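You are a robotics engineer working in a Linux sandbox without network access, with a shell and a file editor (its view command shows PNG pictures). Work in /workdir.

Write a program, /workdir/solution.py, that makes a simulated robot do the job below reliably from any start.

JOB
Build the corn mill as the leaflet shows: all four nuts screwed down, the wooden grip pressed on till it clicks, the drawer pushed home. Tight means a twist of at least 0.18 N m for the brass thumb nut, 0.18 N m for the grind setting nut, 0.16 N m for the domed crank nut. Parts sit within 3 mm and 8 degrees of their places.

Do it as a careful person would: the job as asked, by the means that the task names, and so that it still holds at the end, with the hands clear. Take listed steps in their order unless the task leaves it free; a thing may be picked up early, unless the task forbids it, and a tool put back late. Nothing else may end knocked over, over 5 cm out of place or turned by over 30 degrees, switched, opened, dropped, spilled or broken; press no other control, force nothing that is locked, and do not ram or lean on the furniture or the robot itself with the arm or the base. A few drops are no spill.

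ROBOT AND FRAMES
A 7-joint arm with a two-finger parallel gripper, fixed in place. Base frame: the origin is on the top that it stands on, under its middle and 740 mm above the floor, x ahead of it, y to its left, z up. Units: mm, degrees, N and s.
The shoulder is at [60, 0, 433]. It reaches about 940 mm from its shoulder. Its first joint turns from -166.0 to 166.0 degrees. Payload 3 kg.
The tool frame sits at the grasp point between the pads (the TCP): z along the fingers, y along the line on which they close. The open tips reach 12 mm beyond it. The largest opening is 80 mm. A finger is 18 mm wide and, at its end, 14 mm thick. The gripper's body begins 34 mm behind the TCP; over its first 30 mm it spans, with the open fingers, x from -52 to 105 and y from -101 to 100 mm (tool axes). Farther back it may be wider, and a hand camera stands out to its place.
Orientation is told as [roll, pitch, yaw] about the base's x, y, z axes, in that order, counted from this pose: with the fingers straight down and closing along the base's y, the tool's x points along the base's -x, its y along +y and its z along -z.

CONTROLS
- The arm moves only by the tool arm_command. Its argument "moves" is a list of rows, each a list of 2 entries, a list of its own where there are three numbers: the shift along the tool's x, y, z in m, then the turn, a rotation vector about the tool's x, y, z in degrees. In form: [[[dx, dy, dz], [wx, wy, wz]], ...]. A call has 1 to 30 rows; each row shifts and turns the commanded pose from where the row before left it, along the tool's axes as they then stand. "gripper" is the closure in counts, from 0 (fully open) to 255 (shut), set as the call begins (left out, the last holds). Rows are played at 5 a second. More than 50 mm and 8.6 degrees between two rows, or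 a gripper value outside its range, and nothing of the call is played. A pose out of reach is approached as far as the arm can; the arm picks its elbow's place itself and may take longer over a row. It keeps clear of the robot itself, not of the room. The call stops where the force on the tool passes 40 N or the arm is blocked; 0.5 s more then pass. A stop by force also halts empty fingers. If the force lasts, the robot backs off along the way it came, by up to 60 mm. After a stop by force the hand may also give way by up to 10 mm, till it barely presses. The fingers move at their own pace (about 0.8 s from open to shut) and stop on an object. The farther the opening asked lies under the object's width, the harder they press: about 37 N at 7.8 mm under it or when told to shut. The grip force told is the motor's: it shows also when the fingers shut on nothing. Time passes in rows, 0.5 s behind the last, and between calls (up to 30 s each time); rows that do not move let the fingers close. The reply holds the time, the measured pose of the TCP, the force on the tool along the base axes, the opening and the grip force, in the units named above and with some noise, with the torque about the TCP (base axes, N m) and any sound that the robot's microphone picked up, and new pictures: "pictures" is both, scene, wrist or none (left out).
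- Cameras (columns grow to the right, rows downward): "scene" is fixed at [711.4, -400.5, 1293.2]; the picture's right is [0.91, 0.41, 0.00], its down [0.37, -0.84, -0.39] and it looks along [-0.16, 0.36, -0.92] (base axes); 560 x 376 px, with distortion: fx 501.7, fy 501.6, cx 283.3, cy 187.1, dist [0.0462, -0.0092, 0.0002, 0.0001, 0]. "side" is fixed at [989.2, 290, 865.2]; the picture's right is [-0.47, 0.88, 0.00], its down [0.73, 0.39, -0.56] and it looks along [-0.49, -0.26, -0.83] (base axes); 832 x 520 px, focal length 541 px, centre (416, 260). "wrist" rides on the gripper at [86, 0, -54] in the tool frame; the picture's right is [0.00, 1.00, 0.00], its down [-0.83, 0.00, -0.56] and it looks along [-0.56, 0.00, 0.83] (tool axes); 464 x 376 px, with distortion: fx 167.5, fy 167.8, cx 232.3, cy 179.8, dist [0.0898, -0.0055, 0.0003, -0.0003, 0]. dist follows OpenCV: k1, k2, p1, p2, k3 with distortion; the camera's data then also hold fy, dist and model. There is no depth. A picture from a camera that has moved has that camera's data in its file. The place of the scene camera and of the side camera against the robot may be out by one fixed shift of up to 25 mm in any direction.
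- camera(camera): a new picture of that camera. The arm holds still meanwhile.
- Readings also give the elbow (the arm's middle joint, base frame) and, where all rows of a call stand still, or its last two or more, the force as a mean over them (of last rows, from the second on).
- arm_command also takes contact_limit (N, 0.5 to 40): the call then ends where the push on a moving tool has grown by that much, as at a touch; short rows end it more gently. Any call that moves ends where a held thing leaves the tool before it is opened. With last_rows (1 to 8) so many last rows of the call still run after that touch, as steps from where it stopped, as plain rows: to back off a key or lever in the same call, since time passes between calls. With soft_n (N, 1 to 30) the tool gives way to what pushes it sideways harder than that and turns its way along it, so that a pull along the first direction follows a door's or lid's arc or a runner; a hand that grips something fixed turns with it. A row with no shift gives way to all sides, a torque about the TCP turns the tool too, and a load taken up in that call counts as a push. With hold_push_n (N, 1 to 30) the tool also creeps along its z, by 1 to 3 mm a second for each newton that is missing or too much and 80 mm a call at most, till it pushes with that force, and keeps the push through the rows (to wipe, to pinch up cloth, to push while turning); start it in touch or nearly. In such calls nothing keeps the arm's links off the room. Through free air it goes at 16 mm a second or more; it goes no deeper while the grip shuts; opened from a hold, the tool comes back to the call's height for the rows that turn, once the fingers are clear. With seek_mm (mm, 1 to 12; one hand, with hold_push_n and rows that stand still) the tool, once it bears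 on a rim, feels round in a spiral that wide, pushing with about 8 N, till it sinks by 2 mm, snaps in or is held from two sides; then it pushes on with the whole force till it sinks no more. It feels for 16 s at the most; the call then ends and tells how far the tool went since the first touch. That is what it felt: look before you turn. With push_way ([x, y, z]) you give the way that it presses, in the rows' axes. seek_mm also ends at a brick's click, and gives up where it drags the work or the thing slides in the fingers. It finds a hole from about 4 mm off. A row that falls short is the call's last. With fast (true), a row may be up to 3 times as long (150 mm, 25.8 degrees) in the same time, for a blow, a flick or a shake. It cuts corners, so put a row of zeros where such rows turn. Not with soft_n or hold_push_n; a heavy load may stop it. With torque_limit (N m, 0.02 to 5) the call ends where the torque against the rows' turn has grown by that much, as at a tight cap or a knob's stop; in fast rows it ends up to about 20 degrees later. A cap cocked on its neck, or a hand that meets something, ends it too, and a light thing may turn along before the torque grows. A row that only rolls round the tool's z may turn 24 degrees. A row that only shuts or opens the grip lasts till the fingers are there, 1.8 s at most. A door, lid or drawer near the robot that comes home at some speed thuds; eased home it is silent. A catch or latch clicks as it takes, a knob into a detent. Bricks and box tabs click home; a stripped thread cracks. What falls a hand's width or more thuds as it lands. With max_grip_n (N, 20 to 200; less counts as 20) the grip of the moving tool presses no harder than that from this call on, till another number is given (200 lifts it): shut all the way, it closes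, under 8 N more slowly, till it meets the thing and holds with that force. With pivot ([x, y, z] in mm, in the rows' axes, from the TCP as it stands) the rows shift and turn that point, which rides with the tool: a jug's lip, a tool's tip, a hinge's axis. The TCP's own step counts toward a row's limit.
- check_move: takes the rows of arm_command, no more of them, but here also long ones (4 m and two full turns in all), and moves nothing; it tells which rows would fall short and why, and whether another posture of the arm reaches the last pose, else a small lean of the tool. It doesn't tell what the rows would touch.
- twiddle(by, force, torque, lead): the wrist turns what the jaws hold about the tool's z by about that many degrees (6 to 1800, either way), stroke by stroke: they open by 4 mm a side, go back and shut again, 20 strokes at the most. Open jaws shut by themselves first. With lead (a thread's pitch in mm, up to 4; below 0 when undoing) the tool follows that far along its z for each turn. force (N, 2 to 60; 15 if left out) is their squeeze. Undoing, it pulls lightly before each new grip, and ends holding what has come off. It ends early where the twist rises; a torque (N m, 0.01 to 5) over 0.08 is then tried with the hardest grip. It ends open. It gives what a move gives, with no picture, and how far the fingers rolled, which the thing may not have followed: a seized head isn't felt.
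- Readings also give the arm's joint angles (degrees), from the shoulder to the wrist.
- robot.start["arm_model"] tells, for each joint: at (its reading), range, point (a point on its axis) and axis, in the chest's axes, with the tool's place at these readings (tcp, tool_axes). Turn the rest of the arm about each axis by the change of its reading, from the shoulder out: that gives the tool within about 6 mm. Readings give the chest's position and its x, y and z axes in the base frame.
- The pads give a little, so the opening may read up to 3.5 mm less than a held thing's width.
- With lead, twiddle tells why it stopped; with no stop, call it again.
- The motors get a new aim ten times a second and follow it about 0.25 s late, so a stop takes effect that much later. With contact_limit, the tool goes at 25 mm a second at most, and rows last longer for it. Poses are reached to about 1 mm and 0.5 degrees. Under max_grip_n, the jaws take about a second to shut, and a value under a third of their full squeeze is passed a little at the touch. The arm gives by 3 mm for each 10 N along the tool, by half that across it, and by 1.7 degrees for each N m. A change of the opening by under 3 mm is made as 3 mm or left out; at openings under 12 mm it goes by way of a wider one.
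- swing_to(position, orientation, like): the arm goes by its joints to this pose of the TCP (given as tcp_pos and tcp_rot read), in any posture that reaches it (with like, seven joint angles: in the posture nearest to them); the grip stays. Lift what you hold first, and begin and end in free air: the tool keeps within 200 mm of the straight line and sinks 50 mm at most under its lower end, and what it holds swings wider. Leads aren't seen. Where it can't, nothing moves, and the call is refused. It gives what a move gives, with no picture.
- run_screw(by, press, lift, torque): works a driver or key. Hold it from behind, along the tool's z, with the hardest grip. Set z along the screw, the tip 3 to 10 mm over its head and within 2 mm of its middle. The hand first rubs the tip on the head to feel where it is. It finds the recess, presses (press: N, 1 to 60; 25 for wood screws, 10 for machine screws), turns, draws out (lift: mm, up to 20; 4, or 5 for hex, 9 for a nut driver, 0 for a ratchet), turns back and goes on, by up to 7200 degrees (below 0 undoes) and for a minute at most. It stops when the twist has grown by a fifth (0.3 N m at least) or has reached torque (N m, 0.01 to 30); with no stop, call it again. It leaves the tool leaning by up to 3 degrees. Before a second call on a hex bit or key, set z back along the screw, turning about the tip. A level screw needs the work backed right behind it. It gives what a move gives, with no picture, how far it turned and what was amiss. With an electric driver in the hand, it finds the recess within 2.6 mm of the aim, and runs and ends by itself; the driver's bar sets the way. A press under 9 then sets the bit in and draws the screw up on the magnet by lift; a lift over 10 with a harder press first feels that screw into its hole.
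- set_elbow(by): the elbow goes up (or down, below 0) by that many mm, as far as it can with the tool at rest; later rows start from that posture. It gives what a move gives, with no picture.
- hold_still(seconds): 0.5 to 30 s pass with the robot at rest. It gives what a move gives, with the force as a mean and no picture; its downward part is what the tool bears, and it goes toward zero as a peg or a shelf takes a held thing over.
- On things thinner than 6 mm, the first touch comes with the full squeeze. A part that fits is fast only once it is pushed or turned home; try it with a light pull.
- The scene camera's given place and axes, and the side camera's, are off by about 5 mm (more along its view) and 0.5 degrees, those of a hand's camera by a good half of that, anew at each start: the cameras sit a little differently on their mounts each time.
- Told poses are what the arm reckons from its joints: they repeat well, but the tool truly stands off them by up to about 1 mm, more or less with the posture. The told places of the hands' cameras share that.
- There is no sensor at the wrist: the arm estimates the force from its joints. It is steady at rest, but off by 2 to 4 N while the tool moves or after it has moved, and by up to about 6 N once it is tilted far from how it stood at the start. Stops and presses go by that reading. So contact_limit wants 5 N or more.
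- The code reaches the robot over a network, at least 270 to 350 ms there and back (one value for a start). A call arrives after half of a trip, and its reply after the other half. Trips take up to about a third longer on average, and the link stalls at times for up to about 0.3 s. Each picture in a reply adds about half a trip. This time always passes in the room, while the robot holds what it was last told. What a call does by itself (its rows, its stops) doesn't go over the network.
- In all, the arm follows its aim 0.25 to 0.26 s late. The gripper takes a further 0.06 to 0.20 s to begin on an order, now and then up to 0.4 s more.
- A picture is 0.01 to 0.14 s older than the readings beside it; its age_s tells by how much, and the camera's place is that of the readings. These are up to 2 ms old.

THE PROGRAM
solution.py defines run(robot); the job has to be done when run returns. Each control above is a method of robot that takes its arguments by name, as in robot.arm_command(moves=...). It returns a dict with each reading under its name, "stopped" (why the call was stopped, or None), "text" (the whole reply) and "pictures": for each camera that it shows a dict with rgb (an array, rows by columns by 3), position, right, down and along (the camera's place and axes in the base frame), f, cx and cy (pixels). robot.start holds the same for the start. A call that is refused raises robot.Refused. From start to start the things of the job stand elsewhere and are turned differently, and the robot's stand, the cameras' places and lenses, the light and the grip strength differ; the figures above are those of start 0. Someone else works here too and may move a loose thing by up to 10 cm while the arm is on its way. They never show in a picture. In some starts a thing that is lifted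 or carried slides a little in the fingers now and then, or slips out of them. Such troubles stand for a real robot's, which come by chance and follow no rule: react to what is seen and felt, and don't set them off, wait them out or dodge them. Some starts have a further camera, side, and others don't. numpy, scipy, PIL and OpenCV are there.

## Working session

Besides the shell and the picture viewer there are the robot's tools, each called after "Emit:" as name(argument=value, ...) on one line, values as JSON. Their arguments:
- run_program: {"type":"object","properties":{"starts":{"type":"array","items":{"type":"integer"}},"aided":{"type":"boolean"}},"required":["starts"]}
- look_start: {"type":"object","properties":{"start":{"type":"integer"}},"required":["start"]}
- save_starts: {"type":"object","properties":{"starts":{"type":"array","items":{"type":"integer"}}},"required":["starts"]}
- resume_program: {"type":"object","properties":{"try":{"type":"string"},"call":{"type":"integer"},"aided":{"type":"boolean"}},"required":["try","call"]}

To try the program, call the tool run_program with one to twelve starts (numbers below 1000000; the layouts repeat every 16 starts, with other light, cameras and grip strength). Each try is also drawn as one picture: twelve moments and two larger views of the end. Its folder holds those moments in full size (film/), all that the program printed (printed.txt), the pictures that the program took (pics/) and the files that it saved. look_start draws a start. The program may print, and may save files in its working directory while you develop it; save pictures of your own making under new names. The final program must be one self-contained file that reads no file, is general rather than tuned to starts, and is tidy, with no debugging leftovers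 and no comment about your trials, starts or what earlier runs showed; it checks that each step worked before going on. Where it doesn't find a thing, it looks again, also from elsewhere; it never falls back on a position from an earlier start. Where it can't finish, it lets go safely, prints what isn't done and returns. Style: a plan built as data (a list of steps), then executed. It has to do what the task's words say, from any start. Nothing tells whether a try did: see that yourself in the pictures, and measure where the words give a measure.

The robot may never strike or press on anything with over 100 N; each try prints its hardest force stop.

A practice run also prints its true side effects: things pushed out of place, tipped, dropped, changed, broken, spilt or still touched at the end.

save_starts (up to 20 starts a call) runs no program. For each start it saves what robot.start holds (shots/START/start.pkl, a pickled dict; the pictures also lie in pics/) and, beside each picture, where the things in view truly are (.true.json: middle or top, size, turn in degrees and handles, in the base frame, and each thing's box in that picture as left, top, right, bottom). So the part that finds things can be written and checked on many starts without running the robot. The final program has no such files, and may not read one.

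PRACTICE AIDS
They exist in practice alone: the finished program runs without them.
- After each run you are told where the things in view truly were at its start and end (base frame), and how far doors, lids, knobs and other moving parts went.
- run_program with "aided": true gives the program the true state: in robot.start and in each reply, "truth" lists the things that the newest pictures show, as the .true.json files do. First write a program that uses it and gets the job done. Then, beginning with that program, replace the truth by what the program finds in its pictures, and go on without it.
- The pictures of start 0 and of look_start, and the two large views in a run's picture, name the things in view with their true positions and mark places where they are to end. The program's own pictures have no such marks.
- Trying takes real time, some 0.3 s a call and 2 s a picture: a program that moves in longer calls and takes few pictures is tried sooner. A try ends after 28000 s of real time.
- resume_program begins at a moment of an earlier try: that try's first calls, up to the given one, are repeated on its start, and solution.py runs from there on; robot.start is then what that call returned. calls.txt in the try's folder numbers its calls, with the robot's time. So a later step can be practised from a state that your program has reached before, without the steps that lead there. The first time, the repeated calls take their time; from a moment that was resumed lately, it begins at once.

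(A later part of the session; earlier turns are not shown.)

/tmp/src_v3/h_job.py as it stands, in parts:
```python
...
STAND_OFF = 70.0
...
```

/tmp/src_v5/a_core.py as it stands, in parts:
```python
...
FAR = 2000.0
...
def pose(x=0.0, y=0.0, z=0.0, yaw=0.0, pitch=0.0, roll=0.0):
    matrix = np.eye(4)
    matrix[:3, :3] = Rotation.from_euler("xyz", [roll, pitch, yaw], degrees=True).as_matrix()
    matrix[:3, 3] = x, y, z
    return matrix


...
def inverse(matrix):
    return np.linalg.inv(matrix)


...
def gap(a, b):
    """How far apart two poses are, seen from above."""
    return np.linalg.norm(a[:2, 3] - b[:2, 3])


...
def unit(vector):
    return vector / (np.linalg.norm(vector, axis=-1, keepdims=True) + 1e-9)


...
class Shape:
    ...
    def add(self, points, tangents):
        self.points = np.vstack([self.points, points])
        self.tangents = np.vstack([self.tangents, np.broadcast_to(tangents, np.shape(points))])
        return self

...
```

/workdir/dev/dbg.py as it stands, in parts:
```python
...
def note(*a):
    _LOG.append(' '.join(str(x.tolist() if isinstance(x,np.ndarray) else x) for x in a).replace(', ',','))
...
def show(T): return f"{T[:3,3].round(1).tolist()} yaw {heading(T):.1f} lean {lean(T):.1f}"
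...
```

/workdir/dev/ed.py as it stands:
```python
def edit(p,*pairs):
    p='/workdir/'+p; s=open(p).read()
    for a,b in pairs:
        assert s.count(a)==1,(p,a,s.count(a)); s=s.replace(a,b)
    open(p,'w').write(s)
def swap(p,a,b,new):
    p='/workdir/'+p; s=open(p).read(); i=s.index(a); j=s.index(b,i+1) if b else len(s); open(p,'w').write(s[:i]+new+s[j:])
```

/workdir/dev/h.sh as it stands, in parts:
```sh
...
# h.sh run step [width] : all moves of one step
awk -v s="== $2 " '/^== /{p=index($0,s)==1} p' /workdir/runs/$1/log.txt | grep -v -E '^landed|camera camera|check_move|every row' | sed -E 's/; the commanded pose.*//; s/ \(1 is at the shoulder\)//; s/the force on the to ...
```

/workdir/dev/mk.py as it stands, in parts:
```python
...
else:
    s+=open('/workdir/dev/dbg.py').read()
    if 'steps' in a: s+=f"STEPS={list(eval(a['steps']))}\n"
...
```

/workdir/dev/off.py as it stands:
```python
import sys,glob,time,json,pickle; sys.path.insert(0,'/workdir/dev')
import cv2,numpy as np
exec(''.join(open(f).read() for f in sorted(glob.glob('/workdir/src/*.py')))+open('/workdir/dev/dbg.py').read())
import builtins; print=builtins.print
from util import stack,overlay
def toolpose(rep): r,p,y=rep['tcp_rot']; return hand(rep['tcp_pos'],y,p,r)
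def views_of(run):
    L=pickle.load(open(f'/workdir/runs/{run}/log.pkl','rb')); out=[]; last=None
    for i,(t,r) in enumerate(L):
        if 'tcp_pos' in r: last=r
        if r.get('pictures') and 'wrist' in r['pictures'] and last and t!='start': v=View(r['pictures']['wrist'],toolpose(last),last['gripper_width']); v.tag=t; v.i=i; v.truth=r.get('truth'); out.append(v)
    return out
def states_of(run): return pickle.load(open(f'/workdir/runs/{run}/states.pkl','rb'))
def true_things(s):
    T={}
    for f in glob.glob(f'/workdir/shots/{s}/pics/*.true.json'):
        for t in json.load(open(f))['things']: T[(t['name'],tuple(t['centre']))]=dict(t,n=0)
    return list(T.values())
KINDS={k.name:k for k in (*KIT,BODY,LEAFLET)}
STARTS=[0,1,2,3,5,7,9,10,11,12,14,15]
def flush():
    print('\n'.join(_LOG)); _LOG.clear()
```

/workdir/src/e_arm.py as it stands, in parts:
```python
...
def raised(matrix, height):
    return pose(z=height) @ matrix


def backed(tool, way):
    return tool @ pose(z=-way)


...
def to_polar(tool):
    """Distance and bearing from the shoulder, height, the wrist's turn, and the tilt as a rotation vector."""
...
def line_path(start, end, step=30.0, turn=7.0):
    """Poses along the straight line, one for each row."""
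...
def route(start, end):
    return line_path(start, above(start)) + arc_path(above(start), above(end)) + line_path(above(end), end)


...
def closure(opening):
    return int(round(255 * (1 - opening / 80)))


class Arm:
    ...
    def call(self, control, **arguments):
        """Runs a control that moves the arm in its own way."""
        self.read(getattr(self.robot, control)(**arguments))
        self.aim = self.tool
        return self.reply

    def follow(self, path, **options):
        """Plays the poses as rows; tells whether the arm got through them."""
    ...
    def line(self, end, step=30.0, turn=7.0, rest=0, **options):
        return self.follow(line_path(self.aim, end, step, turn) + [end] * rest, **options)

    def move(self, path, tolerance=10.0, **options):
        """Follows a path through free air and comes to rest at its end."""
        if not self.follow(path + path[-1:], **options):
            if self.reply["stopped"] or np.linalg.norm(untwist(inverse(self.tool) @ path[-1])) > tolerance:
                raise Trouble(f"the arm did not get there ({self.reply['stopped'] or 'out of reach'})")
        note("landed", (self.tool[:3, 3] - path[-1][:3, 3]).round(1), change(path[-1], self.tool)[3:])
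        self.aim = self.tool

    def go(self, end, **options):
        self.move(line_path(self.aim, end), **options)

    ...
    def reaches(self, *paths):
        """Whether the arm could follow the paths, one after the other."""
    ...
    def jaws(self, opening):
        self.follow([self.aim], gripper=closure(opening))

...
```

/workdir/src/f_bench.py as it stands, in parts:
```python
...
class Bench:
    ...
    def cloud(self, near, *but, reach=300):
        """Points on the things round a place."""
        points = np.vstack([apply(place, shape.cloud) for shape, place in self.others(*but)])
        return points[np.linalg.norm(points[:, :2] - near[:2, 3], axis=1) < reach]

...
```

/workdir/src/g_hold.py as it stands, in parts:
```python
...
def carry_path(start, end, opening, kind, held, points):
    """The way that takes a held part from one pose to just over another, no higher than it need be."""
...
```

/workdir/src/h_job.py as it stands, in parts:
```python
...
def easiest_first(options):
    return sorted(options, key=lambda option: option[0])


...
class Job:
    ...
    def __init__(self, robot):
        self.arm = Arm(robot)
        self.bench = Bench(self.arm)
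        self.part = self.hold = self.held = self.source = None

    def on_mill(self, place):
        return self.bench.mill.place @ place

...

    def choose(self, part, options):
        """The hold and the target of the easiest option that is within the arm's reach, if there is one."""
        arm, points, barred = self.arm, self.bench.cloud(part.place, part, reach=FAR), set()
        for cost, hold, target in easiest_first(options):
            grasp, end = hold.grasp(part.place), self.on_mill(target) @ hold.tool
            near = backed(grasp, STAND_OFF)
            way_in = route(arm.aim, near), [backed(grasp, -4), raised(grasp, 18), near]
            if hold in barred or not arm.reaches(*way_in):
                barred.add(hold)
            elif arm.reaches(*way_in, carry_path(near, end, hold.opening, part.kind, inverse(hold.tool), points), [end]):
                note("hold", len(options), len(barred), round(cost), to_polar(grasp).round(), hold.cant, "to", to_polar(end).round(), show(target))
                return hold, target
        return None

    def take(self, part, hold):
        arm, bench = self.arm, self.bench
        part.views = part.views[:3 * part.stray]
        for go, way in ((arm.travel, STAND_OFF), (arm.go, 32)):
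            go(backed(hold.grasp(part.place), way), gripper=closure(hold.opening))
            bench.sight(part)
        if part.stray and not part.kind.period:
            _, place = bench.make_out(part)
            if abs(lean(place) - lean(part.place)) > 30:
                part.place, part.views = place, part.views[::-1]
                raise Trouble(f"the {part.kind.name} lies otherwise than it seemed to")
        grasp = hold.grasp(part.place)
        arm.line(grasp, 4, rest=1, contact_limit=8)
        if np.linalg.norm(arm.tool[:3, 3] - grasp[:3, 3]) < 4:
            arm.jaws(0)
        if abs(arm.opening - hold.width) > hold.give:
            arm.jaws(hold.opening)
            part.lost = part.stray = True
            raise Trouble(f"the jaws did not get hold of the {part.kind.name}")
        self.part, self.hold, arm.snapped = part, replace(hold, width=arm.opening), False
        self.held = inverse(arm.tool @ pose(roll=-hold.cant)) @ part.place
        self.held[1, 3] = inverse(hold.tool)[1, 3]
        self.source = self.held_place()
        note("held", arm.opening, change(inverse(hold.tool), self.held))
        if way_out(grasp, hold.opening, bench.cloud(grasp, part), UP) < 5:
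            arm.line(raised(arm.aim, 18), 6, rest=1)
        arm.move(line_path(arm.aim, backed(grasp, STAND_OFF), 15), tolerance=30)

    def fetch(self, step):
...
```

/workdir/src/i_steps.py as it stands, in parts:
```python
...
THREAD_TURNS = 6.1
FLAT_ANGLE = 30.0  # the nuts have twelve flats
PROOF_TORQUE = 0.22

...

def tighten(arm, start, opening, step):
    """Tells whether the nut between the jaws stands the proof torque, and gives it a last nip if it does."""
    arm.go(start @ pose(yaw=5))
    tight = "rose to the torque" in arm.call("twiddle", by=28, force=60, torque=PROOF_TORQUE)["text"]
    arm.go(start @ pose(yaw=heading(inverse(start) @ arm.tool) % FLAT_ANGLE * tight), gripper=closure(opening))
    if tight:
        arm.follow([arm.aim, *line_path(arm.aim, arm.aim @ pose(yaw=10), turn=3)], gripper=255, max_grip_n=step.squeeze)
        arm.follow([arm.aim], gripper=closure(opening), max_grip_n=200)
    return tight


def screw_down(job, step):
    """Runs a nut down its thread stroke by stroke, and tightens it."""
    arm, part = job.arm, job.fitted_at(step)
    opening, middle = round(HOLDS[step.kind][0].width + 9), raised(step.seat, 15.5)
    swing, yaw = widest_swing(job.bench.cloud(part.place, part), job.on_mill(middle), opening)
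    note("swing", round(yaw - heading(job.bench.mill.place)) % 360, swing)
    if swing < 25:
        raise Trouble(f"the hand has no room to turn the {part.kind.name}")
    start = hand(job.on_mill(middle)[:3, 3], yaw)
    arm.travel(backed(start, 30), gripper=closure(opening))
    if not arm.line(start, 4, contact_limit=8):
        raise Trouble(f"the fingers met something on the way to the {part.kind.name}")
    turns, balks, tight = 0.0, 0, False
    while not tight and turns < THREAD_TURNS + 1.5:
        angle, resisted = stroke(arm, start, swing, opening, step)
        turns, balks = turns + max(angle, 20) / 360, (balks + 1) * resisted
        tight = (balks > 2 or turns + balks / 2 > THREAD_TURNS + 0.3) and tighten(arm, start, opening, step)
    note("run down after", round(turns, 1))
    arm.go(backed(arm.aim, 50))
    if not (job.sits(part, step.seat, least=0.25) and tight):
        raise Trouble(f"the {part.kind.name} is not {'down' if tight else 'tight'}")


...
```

```bash
cd /workdir; cat > /tmp/e2.py <<'E'
import sys; sys.path.insert(0,'/workdir/dev')
from ed import *
swap('src/i_steps.py',"def tighten(arm, start, opening, step):","def screw_down(",
'''def tighten(arm, start, opening, step):
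    """Tells whether the nut stands the proof torque; if so, it is turned on till the jaws slip over its flats."""
    arm.go(start @ pose(yaw=5))
    tight = "rose to the torque" in arm.call("twiddle", by=28, force=60, torque=PROOF_TORQUE)["text"]
    arm.go(start, gripper=closure(opening))
    if tight:
        path = line_path(arm.aim, arm.aim @ pose(yaw=40), turn=4)
        arm.follow([arm.aim, *path], gripper=255, max_grip_n=step.squeeze)
        arm.follow([arm.aim], gripper=closure(opening), max_grip_n=200)
    return tight


''')
edit('src/i_steps.py',("FLAT_ANGLE = 30.0  # the nuts have twelve flats\n",""))
swap('src/h_job.py',"    def choose(self, part, options):","    def take(",
'''    def choose(self, part, options):
        """The hold and the target of the easiest option within the arm's reach, if need be with no room to spare."""
        arm, points, barred = self.arm, self.bench.cloud(part.place, part, reach=FAR), set()
        for spare, (cost, hold, target) in product((14, 0), easiest_first(options)):
            grasp, end = hold.grasp(part.place), self.on_mill(target) @ hold.tool
            near, inwards = backed(grasp, STAND_OFF), pose(*-spare * unit(grasp[:2, 3]))
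            lift = [grasp, raised(grasp, 18), raised(backed(grasp, STAND_OFF / 2), 9), near]
            way_in = route(arm.aim, near), [backed(grasp, -4), lift[1], *(inwards @ lift), near]
            if (hold, spare) in barred or not arm.reaches(*way_in):
                barred.add((hold, spare))
                continue
            if arm.reaches(*way_in, carry_path(near, end, hold.opening, part.kind, inverse(hold.tool), points), [end]):
                note("hold", len(options), len(barred), round(cost), to_polar(grasp).round(), hold.cant, "to", to_polar(end).round(), show(target))
                return hold, target
        return None

''')
edit('src/h_job.py',("        arm.move(line_path(arm.aim, backed(grasp, STAND_OFF), 15), tolerance=30)\n","        arm.line(backed(grasp, STAND_OFF), 15, rest=1)\n"))
E
python3 /tmp/e2.py && python3 dev/mk.py; for a in "106 14" "212 9" "212 17" "214 17" "204 6" "203 6"; do set -- $a; awk -v s="== $2 " '/^== /{p=index($0,s)==1} p' runs/022_start$1/log.txt | grep -E '^(==|PRINT|rummage|make out|hold|held|seat)' | sed 's/np.float64//g' | cut -c1-175; done
```

```text
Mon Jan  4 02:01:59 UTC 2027
1883 lines
== 14 set the domed nut on the spindle cpu65
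hold 98 0 5 [676.0,-54.0,22.0,54.0,0.0,0.0] 0.0 to [498.0,-66.0,198.0,36.0,0.0,0.0] [0.0,0.0,184.0] yaw -150.0 lean 0.0
held 22.8 [0.0,0.0,0.8,0.1,0.1,0.1]
PRINT set the domed nut on the spindle: the domed nut slipped out
rummage [((0.53),[426.0,-536.0,14.0]),((0.51),[432.0,-535.0,11.0]),((0.51),[426.0,-535.0,15.0]),((0.5),[424.0,-536.0,17.0]),((0.49),[430.0,-535.0,16.0]),((0.49),[432.0,-530.0,
make out domed nut 0.33 [(0.56,152),(0.56,151),(0.65,7),(0.57,151),(0.53,55),(0.57,0)] col 0.48 [426.9,-534.7,8.0] yaw 61.4 lean 0.0 TRUE[0.1,0.7,0.0]
hold 58 0 5 [648.0,-56.0,22.0,87.0,0.0,0.0] 0.0 to [498.0,-66.0,198.0,36.0,0.0,0.0] [0.0,0.0,184.0] yaw -120.0 lean 0.0
make out domed nut 0.28 [(0.5,146),(0.45,85),(0.46,81),(0.63,3),(0.6,22),(0.54,0)] col 0.46 [426.6,-533.9,9.2] yaw 61.5 lean 2.6 TRUE[0.4,-0.1,-1.2]
held 23.0 [0.0,-0.0,-0.1,-0.2,-0.2,-0.1]
seat domed nut 0.93 [-0.2,-0.4,1.1,0.2,-0.1,-0.0] TRUE[0.3,-0.9,0.0]
== 9 set the second thumb nut on its stud cpu78
hold 118 0 43 [191.0,-9.0,24.0,9.0,-2.0,15.0] 0.0 to [611.0,-11.0,131.0,46.0,-11.0,10.0] [-83.1,0.0,115.0] yaw -150.0 lean 0.0
held 25.3 [-0.8,0.0,-0.2,0.2,-0.1,0.1]
PRINT set the second thumb nut on its stud: the thumb nut slipped out
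rummage [((0.68),[403.0,-59.0,15.0]),((0.54),[404.0,-59.0,20.0]),((0.52),[400.0,-58.0,18.0]),((0.46),[404.0,-63.0,20.0]),((0.46),[406.0,-62.0,20.0]),((0.46),[405.0,-57.0,18.0]
make out thumb nut 0.47 [(0.86,2),(0.84,2),(0.84,1),(0.85,1),(0.85,1),(0.81,0)] col 0.87 [403.0,-59.5,8.0] yaw -168.2 lean 0.0 TRUE[0.0,-0.5,0.0]
hold 54 0 6 [348.0,-10.0,24.0,22.0,0.0,0.0] 0.0 to [610.0,-11.0,131.0,46.0,0.0,0.0] [-83.1,0.0,115.0] yaw 30.0 lean 0.0
make out thumb nut 0.49 [(0.83,0),(0.83,0),(0.83,0),(0.83,0),(0.83,0),(0.81,0)] col 0.85 [403.1,-59.6,8.0] yaw -168.2 lean 0.0 TRUE[-0.1,-0.4,0.0]
PRINT set the second thumb nut on its stud: the jaws did not get hold of the thumb nut
rummage [((0.76),[403.0,-59.0,15.0]),((0.56),[404.0,-59.0,20.0]),((0.56),[401.0,-58.0,19.0]),((0.55),[406.0,-61.0,19.0]),((0.53),[406.0,-58.0,19.0]),((0.52),[405.0,-62.0,20.0]
make out thumb nut 0.45 [(0.85,1),(0.83,1),(0.85,2),(0.83,2),(0.83,2),(0.79,0)] col 0.86 [403.0,-59.2,8.0] yaw 0.0 lean 0.0 TRUE[0.0,-0.8,0.0]
hold 48 0 6 [348.0,-10.0,24.0,10.0,0.0,0.0] 0.0 to [610.0,-11.0,131.0,46.0,0.0,0.0] [-83.1,0.0,115.0] yaw -150.0 lean 0.0
make out thumb nut 0.47 [(0.79,2),(0.78,2),(0.79,2),(0.78,2),(0.78,2),(0.78,0)] col 0.86 [403.1,-59.5,8.0] yaw 0.0 lean 0.0 TRUE[-0.1,-0.5,0.0]
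held 24.9 [0.1,0.0,-0.4,0.0,-0.4,-0.4]
seat thumb nut 0.86 [0.0,0.2,-0.1,-0.2,0.1,-0.0] TRUE[-0.5,0.0,0.0]
== 17 set the grip on the crank's pin cpu167
hold 168 0 37 [229.0,-36.0,36.0,36.0,-9.0,12.0] 0.0 to [574.0,-23.0,208.0,59.0,-13.0,8.0] [0.0,104.5,180.0] yaw -150.0 lean 0.0
held 27.5 [-0.3,0.0,0.2,0.0,0.4,0.2]
PRINT set the grip on the crank's pin: the wooden grip slipped out
rummage [((0.31),[438.0,-203.0,21.0]),((0.27),[438.0,-203.0,17.0]),((0.26),[434.0,-204.0,17.0]),((0.26),[438.0,-197.0,22.0]),((0.25),[437.0,-204.0,20.0]),((0.25),[438.0,-207.0
make out wooden grip 0.35 [(0.71,14),(0.69,12),(0.66,11),(0.69,12),(0.69,12),(0.7,0)] col 0.81 [437.6,-203.2,0.0] yaw 37.8 lean 0.0 TRUE[0.4,-0.8,0.0]
hold 26 0 50 [429.0,-28.0,28.0,36.0,9.0,-12.0] 0.0 to [575.0,-24.0,208.0,29.0,7.0,-13.0] [0.0,104.5,180.0] yaw -150.0 lean 0.0
make out wooden grip 0.27 [(0.64,0),(0.64,0),(0.53,32),(0.64,0),(0.64,1),(0.63,0)] col 0.64 [437.7,-203.3,0.0] yaw 151.7 lean 0.0 TRUE[0.3,-0.7,0.0]
held 27.1 [-0.6,0.3,-0.3,0.1,-0.0,-0.4]
seat wooden grip 0.84 [-0.2,-0.4,-0.3,0.4,-0.2,0.0] TRUE[0.5,-0.7,-1.0]
== 17 set the grip on the crank's pin cpu84
hold 168 0 37 [231.0,-32.0,36.0,32.0,-8.0,13.0] 0.0 to [578.0,-22.0,208.0,58.0,-13.0,8.0] [0.0,104.5,180.0] yaw -150.0 lean 0.0
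held 27.4 [0.2,0.0,-0.1,0.1,0.3,-0.0]
PRINT set the grip on the crank's pin: the arm did not get there (stopped in row 5: the held thing left the tool; the commanded pose is now the measured one)
rummage [((0.3),[210.0,53.0,20.0]),((0.28),[212.0,-80.0,21.0]),((0.27),[213.0,-73.0,22.0]),((0.27),[210.0,7.0,20.0]),((0.27),[277.0,-123.0,29.0]),((0.26),[212.0,-3.0,22.0])]
make out wooden grip 0.1 [(0.29,77),(0.16,52),(0.17,83),(0.28,82),(0.15,72),(0.18,0)] col 0.54 [209.8,50.7,12.9] yaw -98.7 lean 76.8 TRUE[67.2,-172.7,-4.9]
make out wooden grip 0.15 [(0.53,2),(0.55,0)] col 0.37 [277.0,-122.6,8.0] yaw 0.0 lean 0.0 TRUE[0.0,0.6,0.0]
hold 164 0 37 [249.0,-29.0,36.0,29.0,-7.0,13.0] 0.0 to [578.0,-22.0,208.0,58.0,-13.0,8.0] [0.0,104.5,180.0] yaw -150.0 lean 0.0
make out wooden grip 0.27 [(0.54,6),(0.57,3),(0.57,3),(0.57,3),(0.55,4),(0.5,0)] col 0.44 [277.5,-122.6,8.0] yaw -57.2 lean 0.0 TRUE[-0.5,0.6,0.0]
held 27.2 [0.3,0.0,-0.3,-0.4,0.2,0.1]
seat wooden grip 0.83 [-0.1,-0.2,0.1,0.8,0.1,0.0] TRUE[0.0,-0.7,-1.0]
== 6 put the hopper on its studs cpu35
hold 48 0 22 [772.0,-63.0,57.0,74.0,0.0,0.0] 0.0 to [517.0,-70.0,161.0,97.0,0.0,0.0] [0.0,0.0,118.0] yaw 0.0 lean 0.0
held 3.9 [0.1,0.2,-0.3,0.0,-0.1,0.2]
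PRINT put the hopper on its studs: the hopper slipped out
rummage [((0.26),[418.0,-729.0,35.0]),((0.21),[418.0,-729.0,35.0]),((0.2),[416.0,-726.0,22.0]),((0.19),[418.0,-729.0,35.0]),((0.18),[418.0,-729.0,35.0]),((0.15),[416.0,-725.0,
make out hopper 0.52 [(0.74,0),(0.53,1),(0.74,0),(0.72,0)] col 0.82 [417.3,-728.2,14.0] yaw 127.9 lean 0.0 TRUE[0.7,0.2,0.0] y0
hold 48 0 19 [769.0,-63.0,57.0,71.0,0.0,0.0] 0.0 to [517.0,-70.0,161.0,97.0,0.0,0.0] [0.0,0.0,118.0] yaw 0.0 lean 0.0
held 3.9 [-0.3,-0.5,-0.1,-0.2,0.2,0.2]
seat hopper 0.68 [0.1,-0.0,0.6,-0.2,0.0,0.1] TRUE[0.1,-0.2,0.0] y0
== 6 put the hopper on its studs cpu36
hold 48 0 9 [757.0,-9.0,57.0,69.0,0.0,0.0] 0.0 to [510.0,-12.0,161.0,69.0,0.0,0.0] [0.0,0.0,118.0] yaw 180.0 lean 0.0
held 4.0 [-0.1,-0.2,0.5,0.1,0.2,0.2]
PRINT put the hopper on its studs: the arm did not get there (stopped in row 5: the held thing left the tool; the commanded pose is now the measured one)
rummage [((0.39),[844.0,-116.0,34.0]),((0.26),[844.0,-116.0,34.0]),((0.22),[834.0,-105.0,25.0]),((0.21),[844.0,-116.0,34.0]),((0.2),[842.0,-116.0,21.0]),((0.19),[834.0,-128.0,
make out hopper 0.48 [(0.71,0),(0.69,0)] col 0.81 [843.7,-115.7,14.0] yaw 176.2 lean 0.0 TRUE[0.3,0.7,0.0] y-0
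hold 48 0 9 [752.0,-7.0,57.0,63.0,0.0,0.0] 0.0 to [510.0,-12.0,161.0,69.0,0.0,0.0] [0.0,0.0,118.0] yaw 0.0 lean 0.0
held 4.0 [-0.0,-0.1,-0.1,0.3,0.1,0.2]
seat hopper 0.71 [-0.2,-0.1,0.4,-0.1,-0.2,0.0] TRUE[0.5,0.2,-0.0] y0
```

```bash
cd /workdir; grep -B7 'jaws did not get hold' runs/022_start212/log.txt | cut -c1-200; grep -h '^holes' runs/022_*/log.txt | tr '\n' ' ' | sed 's/holes//g'; echo; grep -h '^seat' runs/022_*/log.txt | sed -E 's/ \[.*//' | awk '{v=$NF; $NF=""; if(!($0 in m)||v<m[$0])m[$0]=v; n[$0]++} END{for(k in m)print k,m[k],n[k]}'; grep -h 'mill anew' runs/022_*/log.txt; grep -h '^sight mill' runs/022_*/log.txt | awk '$3<0.3' | wc -l
```

```text
landed [-0.7,-0.4,-0.5] [-0.0,-0.2,-0.1]
#279 camera camera=wrist
sight thumb nut 0.85 [0.0,0.1,0.0,0.0,0.0,0.0] TRUE[-0.1,-0.4,0.0]
make out thumb nut 0.49 [(0.83,0),(0.83,0),(0.83,0),(0.83,0),(0.83,0),(0.81,0)] col 0.85 [403.1,-59.6,8.0] yaw -168.2 lean 0.0 TRUE[-0.1,-0.4,0.0]
#280 arm9 contact_limit=8 t673 p[403.0,-59.3,30.3] r[0.2,0.2,11.9] F[1.8,0.4,1.4] M-0.04 w37.6 g0.2 j7 -93 ez582
     > stopped in row 8: the force on the tool changed by as much as was asked; the commanded pose now lies on the row's line,as far along as the tool got
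#281 arm1 gripper=134 t674 p[403.0,-59.3,30.3] r[0.2,0.2,11.9] F[1.8,0.6,0.6] M-0.05 w37.6 g0.2 j7 -93 ez582
PRINT set the second thumb nut on its stud: the jaws did not get hold of the thumb nut
 [[-81.9,-0.9,118.5],[84.3,-0.9,119.1]]  [[83.5,-0.3,119.4],[-82.7,-0.5,118.4]]  [[84.2,-0.1,118.5],[-82.0,0.6,116.8]]  [[-83.1,-0.9,118.4],[83.1,0.3,118.4]]  [[-83.5,0.1,118.0],[82.7,0.5,117.7]]  [[-83.0,-0.0,118.0],[83.2,-0.0,118.1]]  [[82.9,0.0,118.2],[-83.3,-0.0,118.1]]  [[-83.4,0.0,119.1],[82.8,-0.3,118.6]]  [[-82.7,0.5,117.8],[83.5,1.0,118.9]]  [[-83.6,-0.3,118.3],[82.6,0.3,118.4]]  [[83.0,0.1,116.7],[-83.2,0.9,117.3]]  [[83.1,0.2,118.7],[-83.1,-0.4,118.6]] 
seat drawer  0.63 12
seat ring burr  0.68 12
seat thumb nut  0.69 46
seat wooden grip  0.65 22
seat grind nut  0.49 22
seat hopper  0.58 12
seat crank  0.43 28
seat cone burr  0.47 12
seat domed nut  0.55 22
seat spring  0.48 12
2
```

```bash
cd /workdir; grep -n 'camera camera' runs/022_start212/log.txt | awk -F'#' '{print $2}' | awk '{printf "%s ", $1}'; echo; grep -n -B22 '^rummage' runs/022_start212/log.txt | tail -24 | grep -E 'camera|arm' | cut -c1-90; cat dev/lv.py
```

```text
2 4 6 8 10 12 14 16 18 22 24 30 33 44 48 50 56 62 66 68 74 82 86 91 94 96 98 100 102 104 106 108 111 113 115 119 121 127 134 142 144 150 154 157 161 165 167 173 179 233 237 239 248 251 253 255 257 259 261 263 265 268 270 272 277 279 290 293 295 297 299 301 303 305 307 310 312 314 319 321 327 335 429 434 436 442 448 486 490 492 498 504 508 510 516 522 565 567 573 576 578 580 584 586 595 598 600 602 604 606 608 610 612 615 617 619 623 625 631 637 643 
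1015-#598 camera camera=wrist
1016-#599 arm13 gripper=0 t1464 p[573.0,-124.4,225.6] r[0.1,0.0,5.5] F[0.0,-0.1,-0.4] M-0.
1018-#600 camera camera=wrist
1019-#601 arm13 gripper=0 t1468 p[573.3,-123.6,224.7] r[-0.1,0.1,90.1] F[1.4,-0.5,-1.7] M-
1021-#602 camera camera=wrist
1022-#603 arm12 gripper=0 t1472 p[573.1,-124.4,224.4] r[0.2,0.0,170.6] F[-0.5,-2.0,0.9] M-
1024-#604 camera camera=wrist
1025-#605 arm5 gripper=0 t1474 p[425.0,-128.8,231.2] r[0.0,-0.1,159.9] F[1.4,-1.3,0.9] M-0
1027-#606 camera camera=wrist
1028-#607 arm4 gripper=0 t1476 p[415.4,-31.5,229.7] r[0.3,-0.1,175.3] F[0.0,-1.2,-0.7] M-0
1030-#608 camera camera=wrist
1031-#609 arm25 gripper=0 t1483 p[715.7,-3.5,230.7] r[0.4,0.1,-0.7] F[-0.7,-1.0,-1.9] M0.0
1033-#610 camera camera=wrist
1034-#611 arm4 gripper=0 t1485 p[724.5,-105.5,230.0] r[0.3,-0.2,-8.6] F[1.4,-2.0,-1.8] M-0
1036-#612 camera camera=wrist
# lv.py run:calls[,calls] ...  [box=x0,y0,x1,y1] [sc=1] [cols=4]  -> t.png ; calls may be 'all' or a tag prefix
exec(open('/workdir/dev/off.py').read())
o=dict(x.split('=') for x in sys.argv[1:] if '=' in x); box=list(map(int,o.get('box','0,0,464,376').split(','))); sc=float(o.get('sc',1)); cols=int(o.get('cols',4)); ims=[]
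for a in sys.argv[1:]:
    if '=' in a: continue
    run,sel=a.split(':'); sel=sel.split(','); V=views_of(run)
    for v in V:
        if 'all' in sel or str(v.i) in sel or any(t in v.tag for t in sel if not t.lstrip('-').isdigit()) or any(t.startswith('-') and v is V[int(t)] for t in sel):
            c=cv2.resize(v.rgb[box[1]:box[3],box[0]:box[2],::-1][::-1,::-1],None,fx=sc,fy=sc,interpolation=cv2.INTER_CUBIC); c=(255*(c/255.)**.75).astype(np.uint8).copy()
            cv2.putText(c,f'{run[4:]} #{v.i}',(4,14),0,.5,(255,255,0),1); ims.append(c)
cv2.imwrite('/workdir/dev/t.png',stack([stack(ims[i:i+cols]) for i in range(0,len(ims),cols)],0))
```

```bash
cd /workdir; python3 dev/lv.py 022_start212:606,610,615,277 cols=2 sc=1.3
```

```text
(no output)
```

View /workdir/dev/t.png

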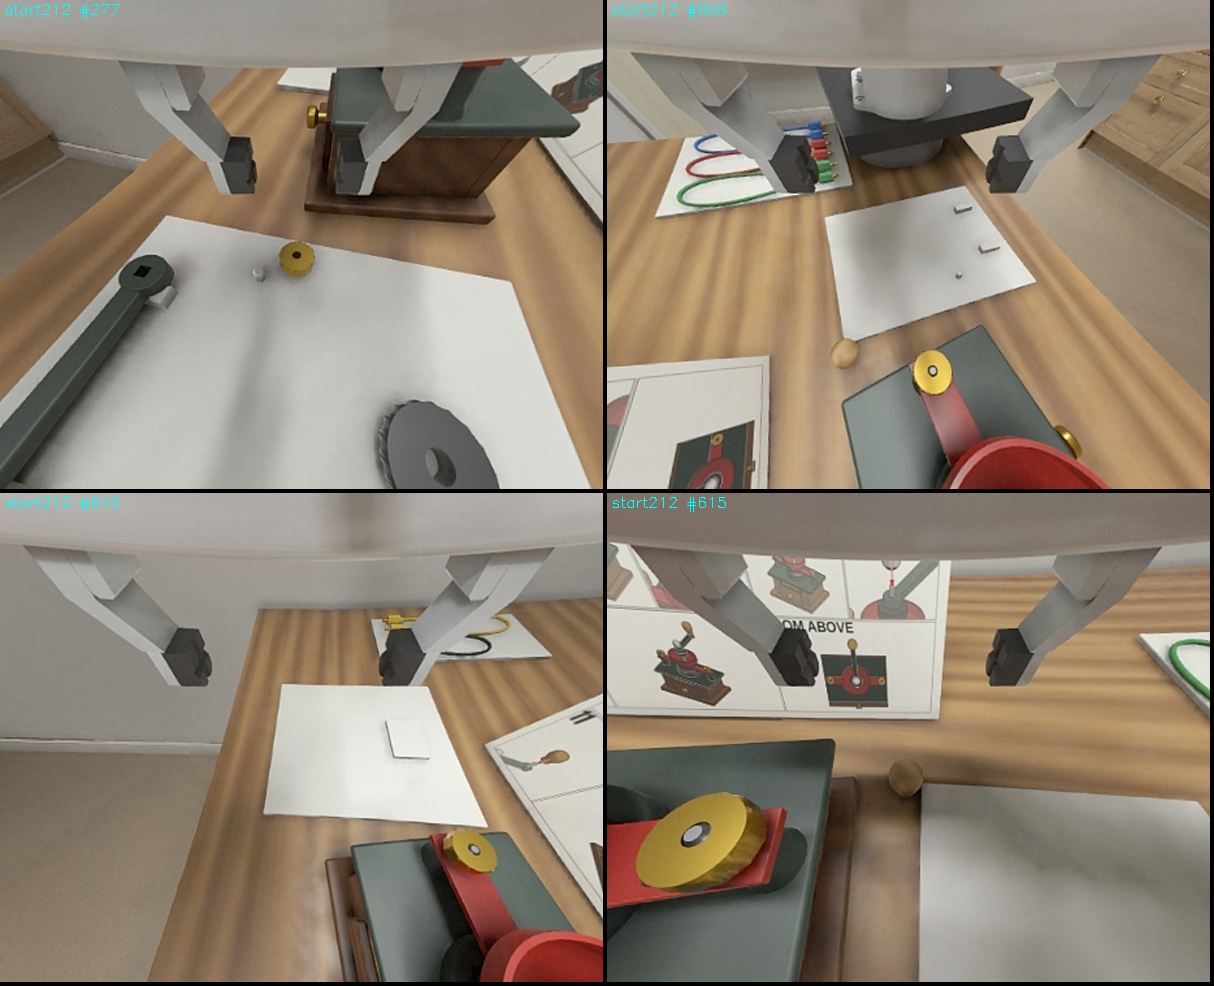

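```bash
cd /workdir; cat > /tmp/e3.py <<'E'
import sys; sys.path.insert(0,'/workdir/dev')
from ed import *
edit('src/h_job.py',
("        self.part = self.hold = self.held = self.source = None\n","        self.part = self.hold = self.held = self.source = None\n        self.misses = []  # the grasps that have failed\n"),
("        for spare, (cost, hold, target) in product((14, 0), easiest_first(options)):\n",
"""        options = [(cost + 80 * self.misses_like(hold.grasp(part.place)), hold, target) for cost, hold, target in options]
        for spare, (cost, hold, target) in product((14, 0), easiest_first(options)):
"""),
("    def choose(self, part, options):",'''    def misses_like(self, grasp):
        return sum(gap(grasp, miss) < 15 and abs(grasp[:3, 1] @ miss[:3, 1]) > 0.8 for miss in self.misses)

    def choose(self, part, options):'''),
("""            arm.jaws(hold.opening)
            part.lost = part.stray = True
""","""            arm.jaws(hold.opening)
            self.misses.append(grasp)
            part.lost = part.stray = True
"""))
E
python3 /tmp/e3.py && python3 dev/mk.py drop=0.3 seed=1
```

```text
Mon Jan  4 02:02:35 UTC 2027
1891 lines
```

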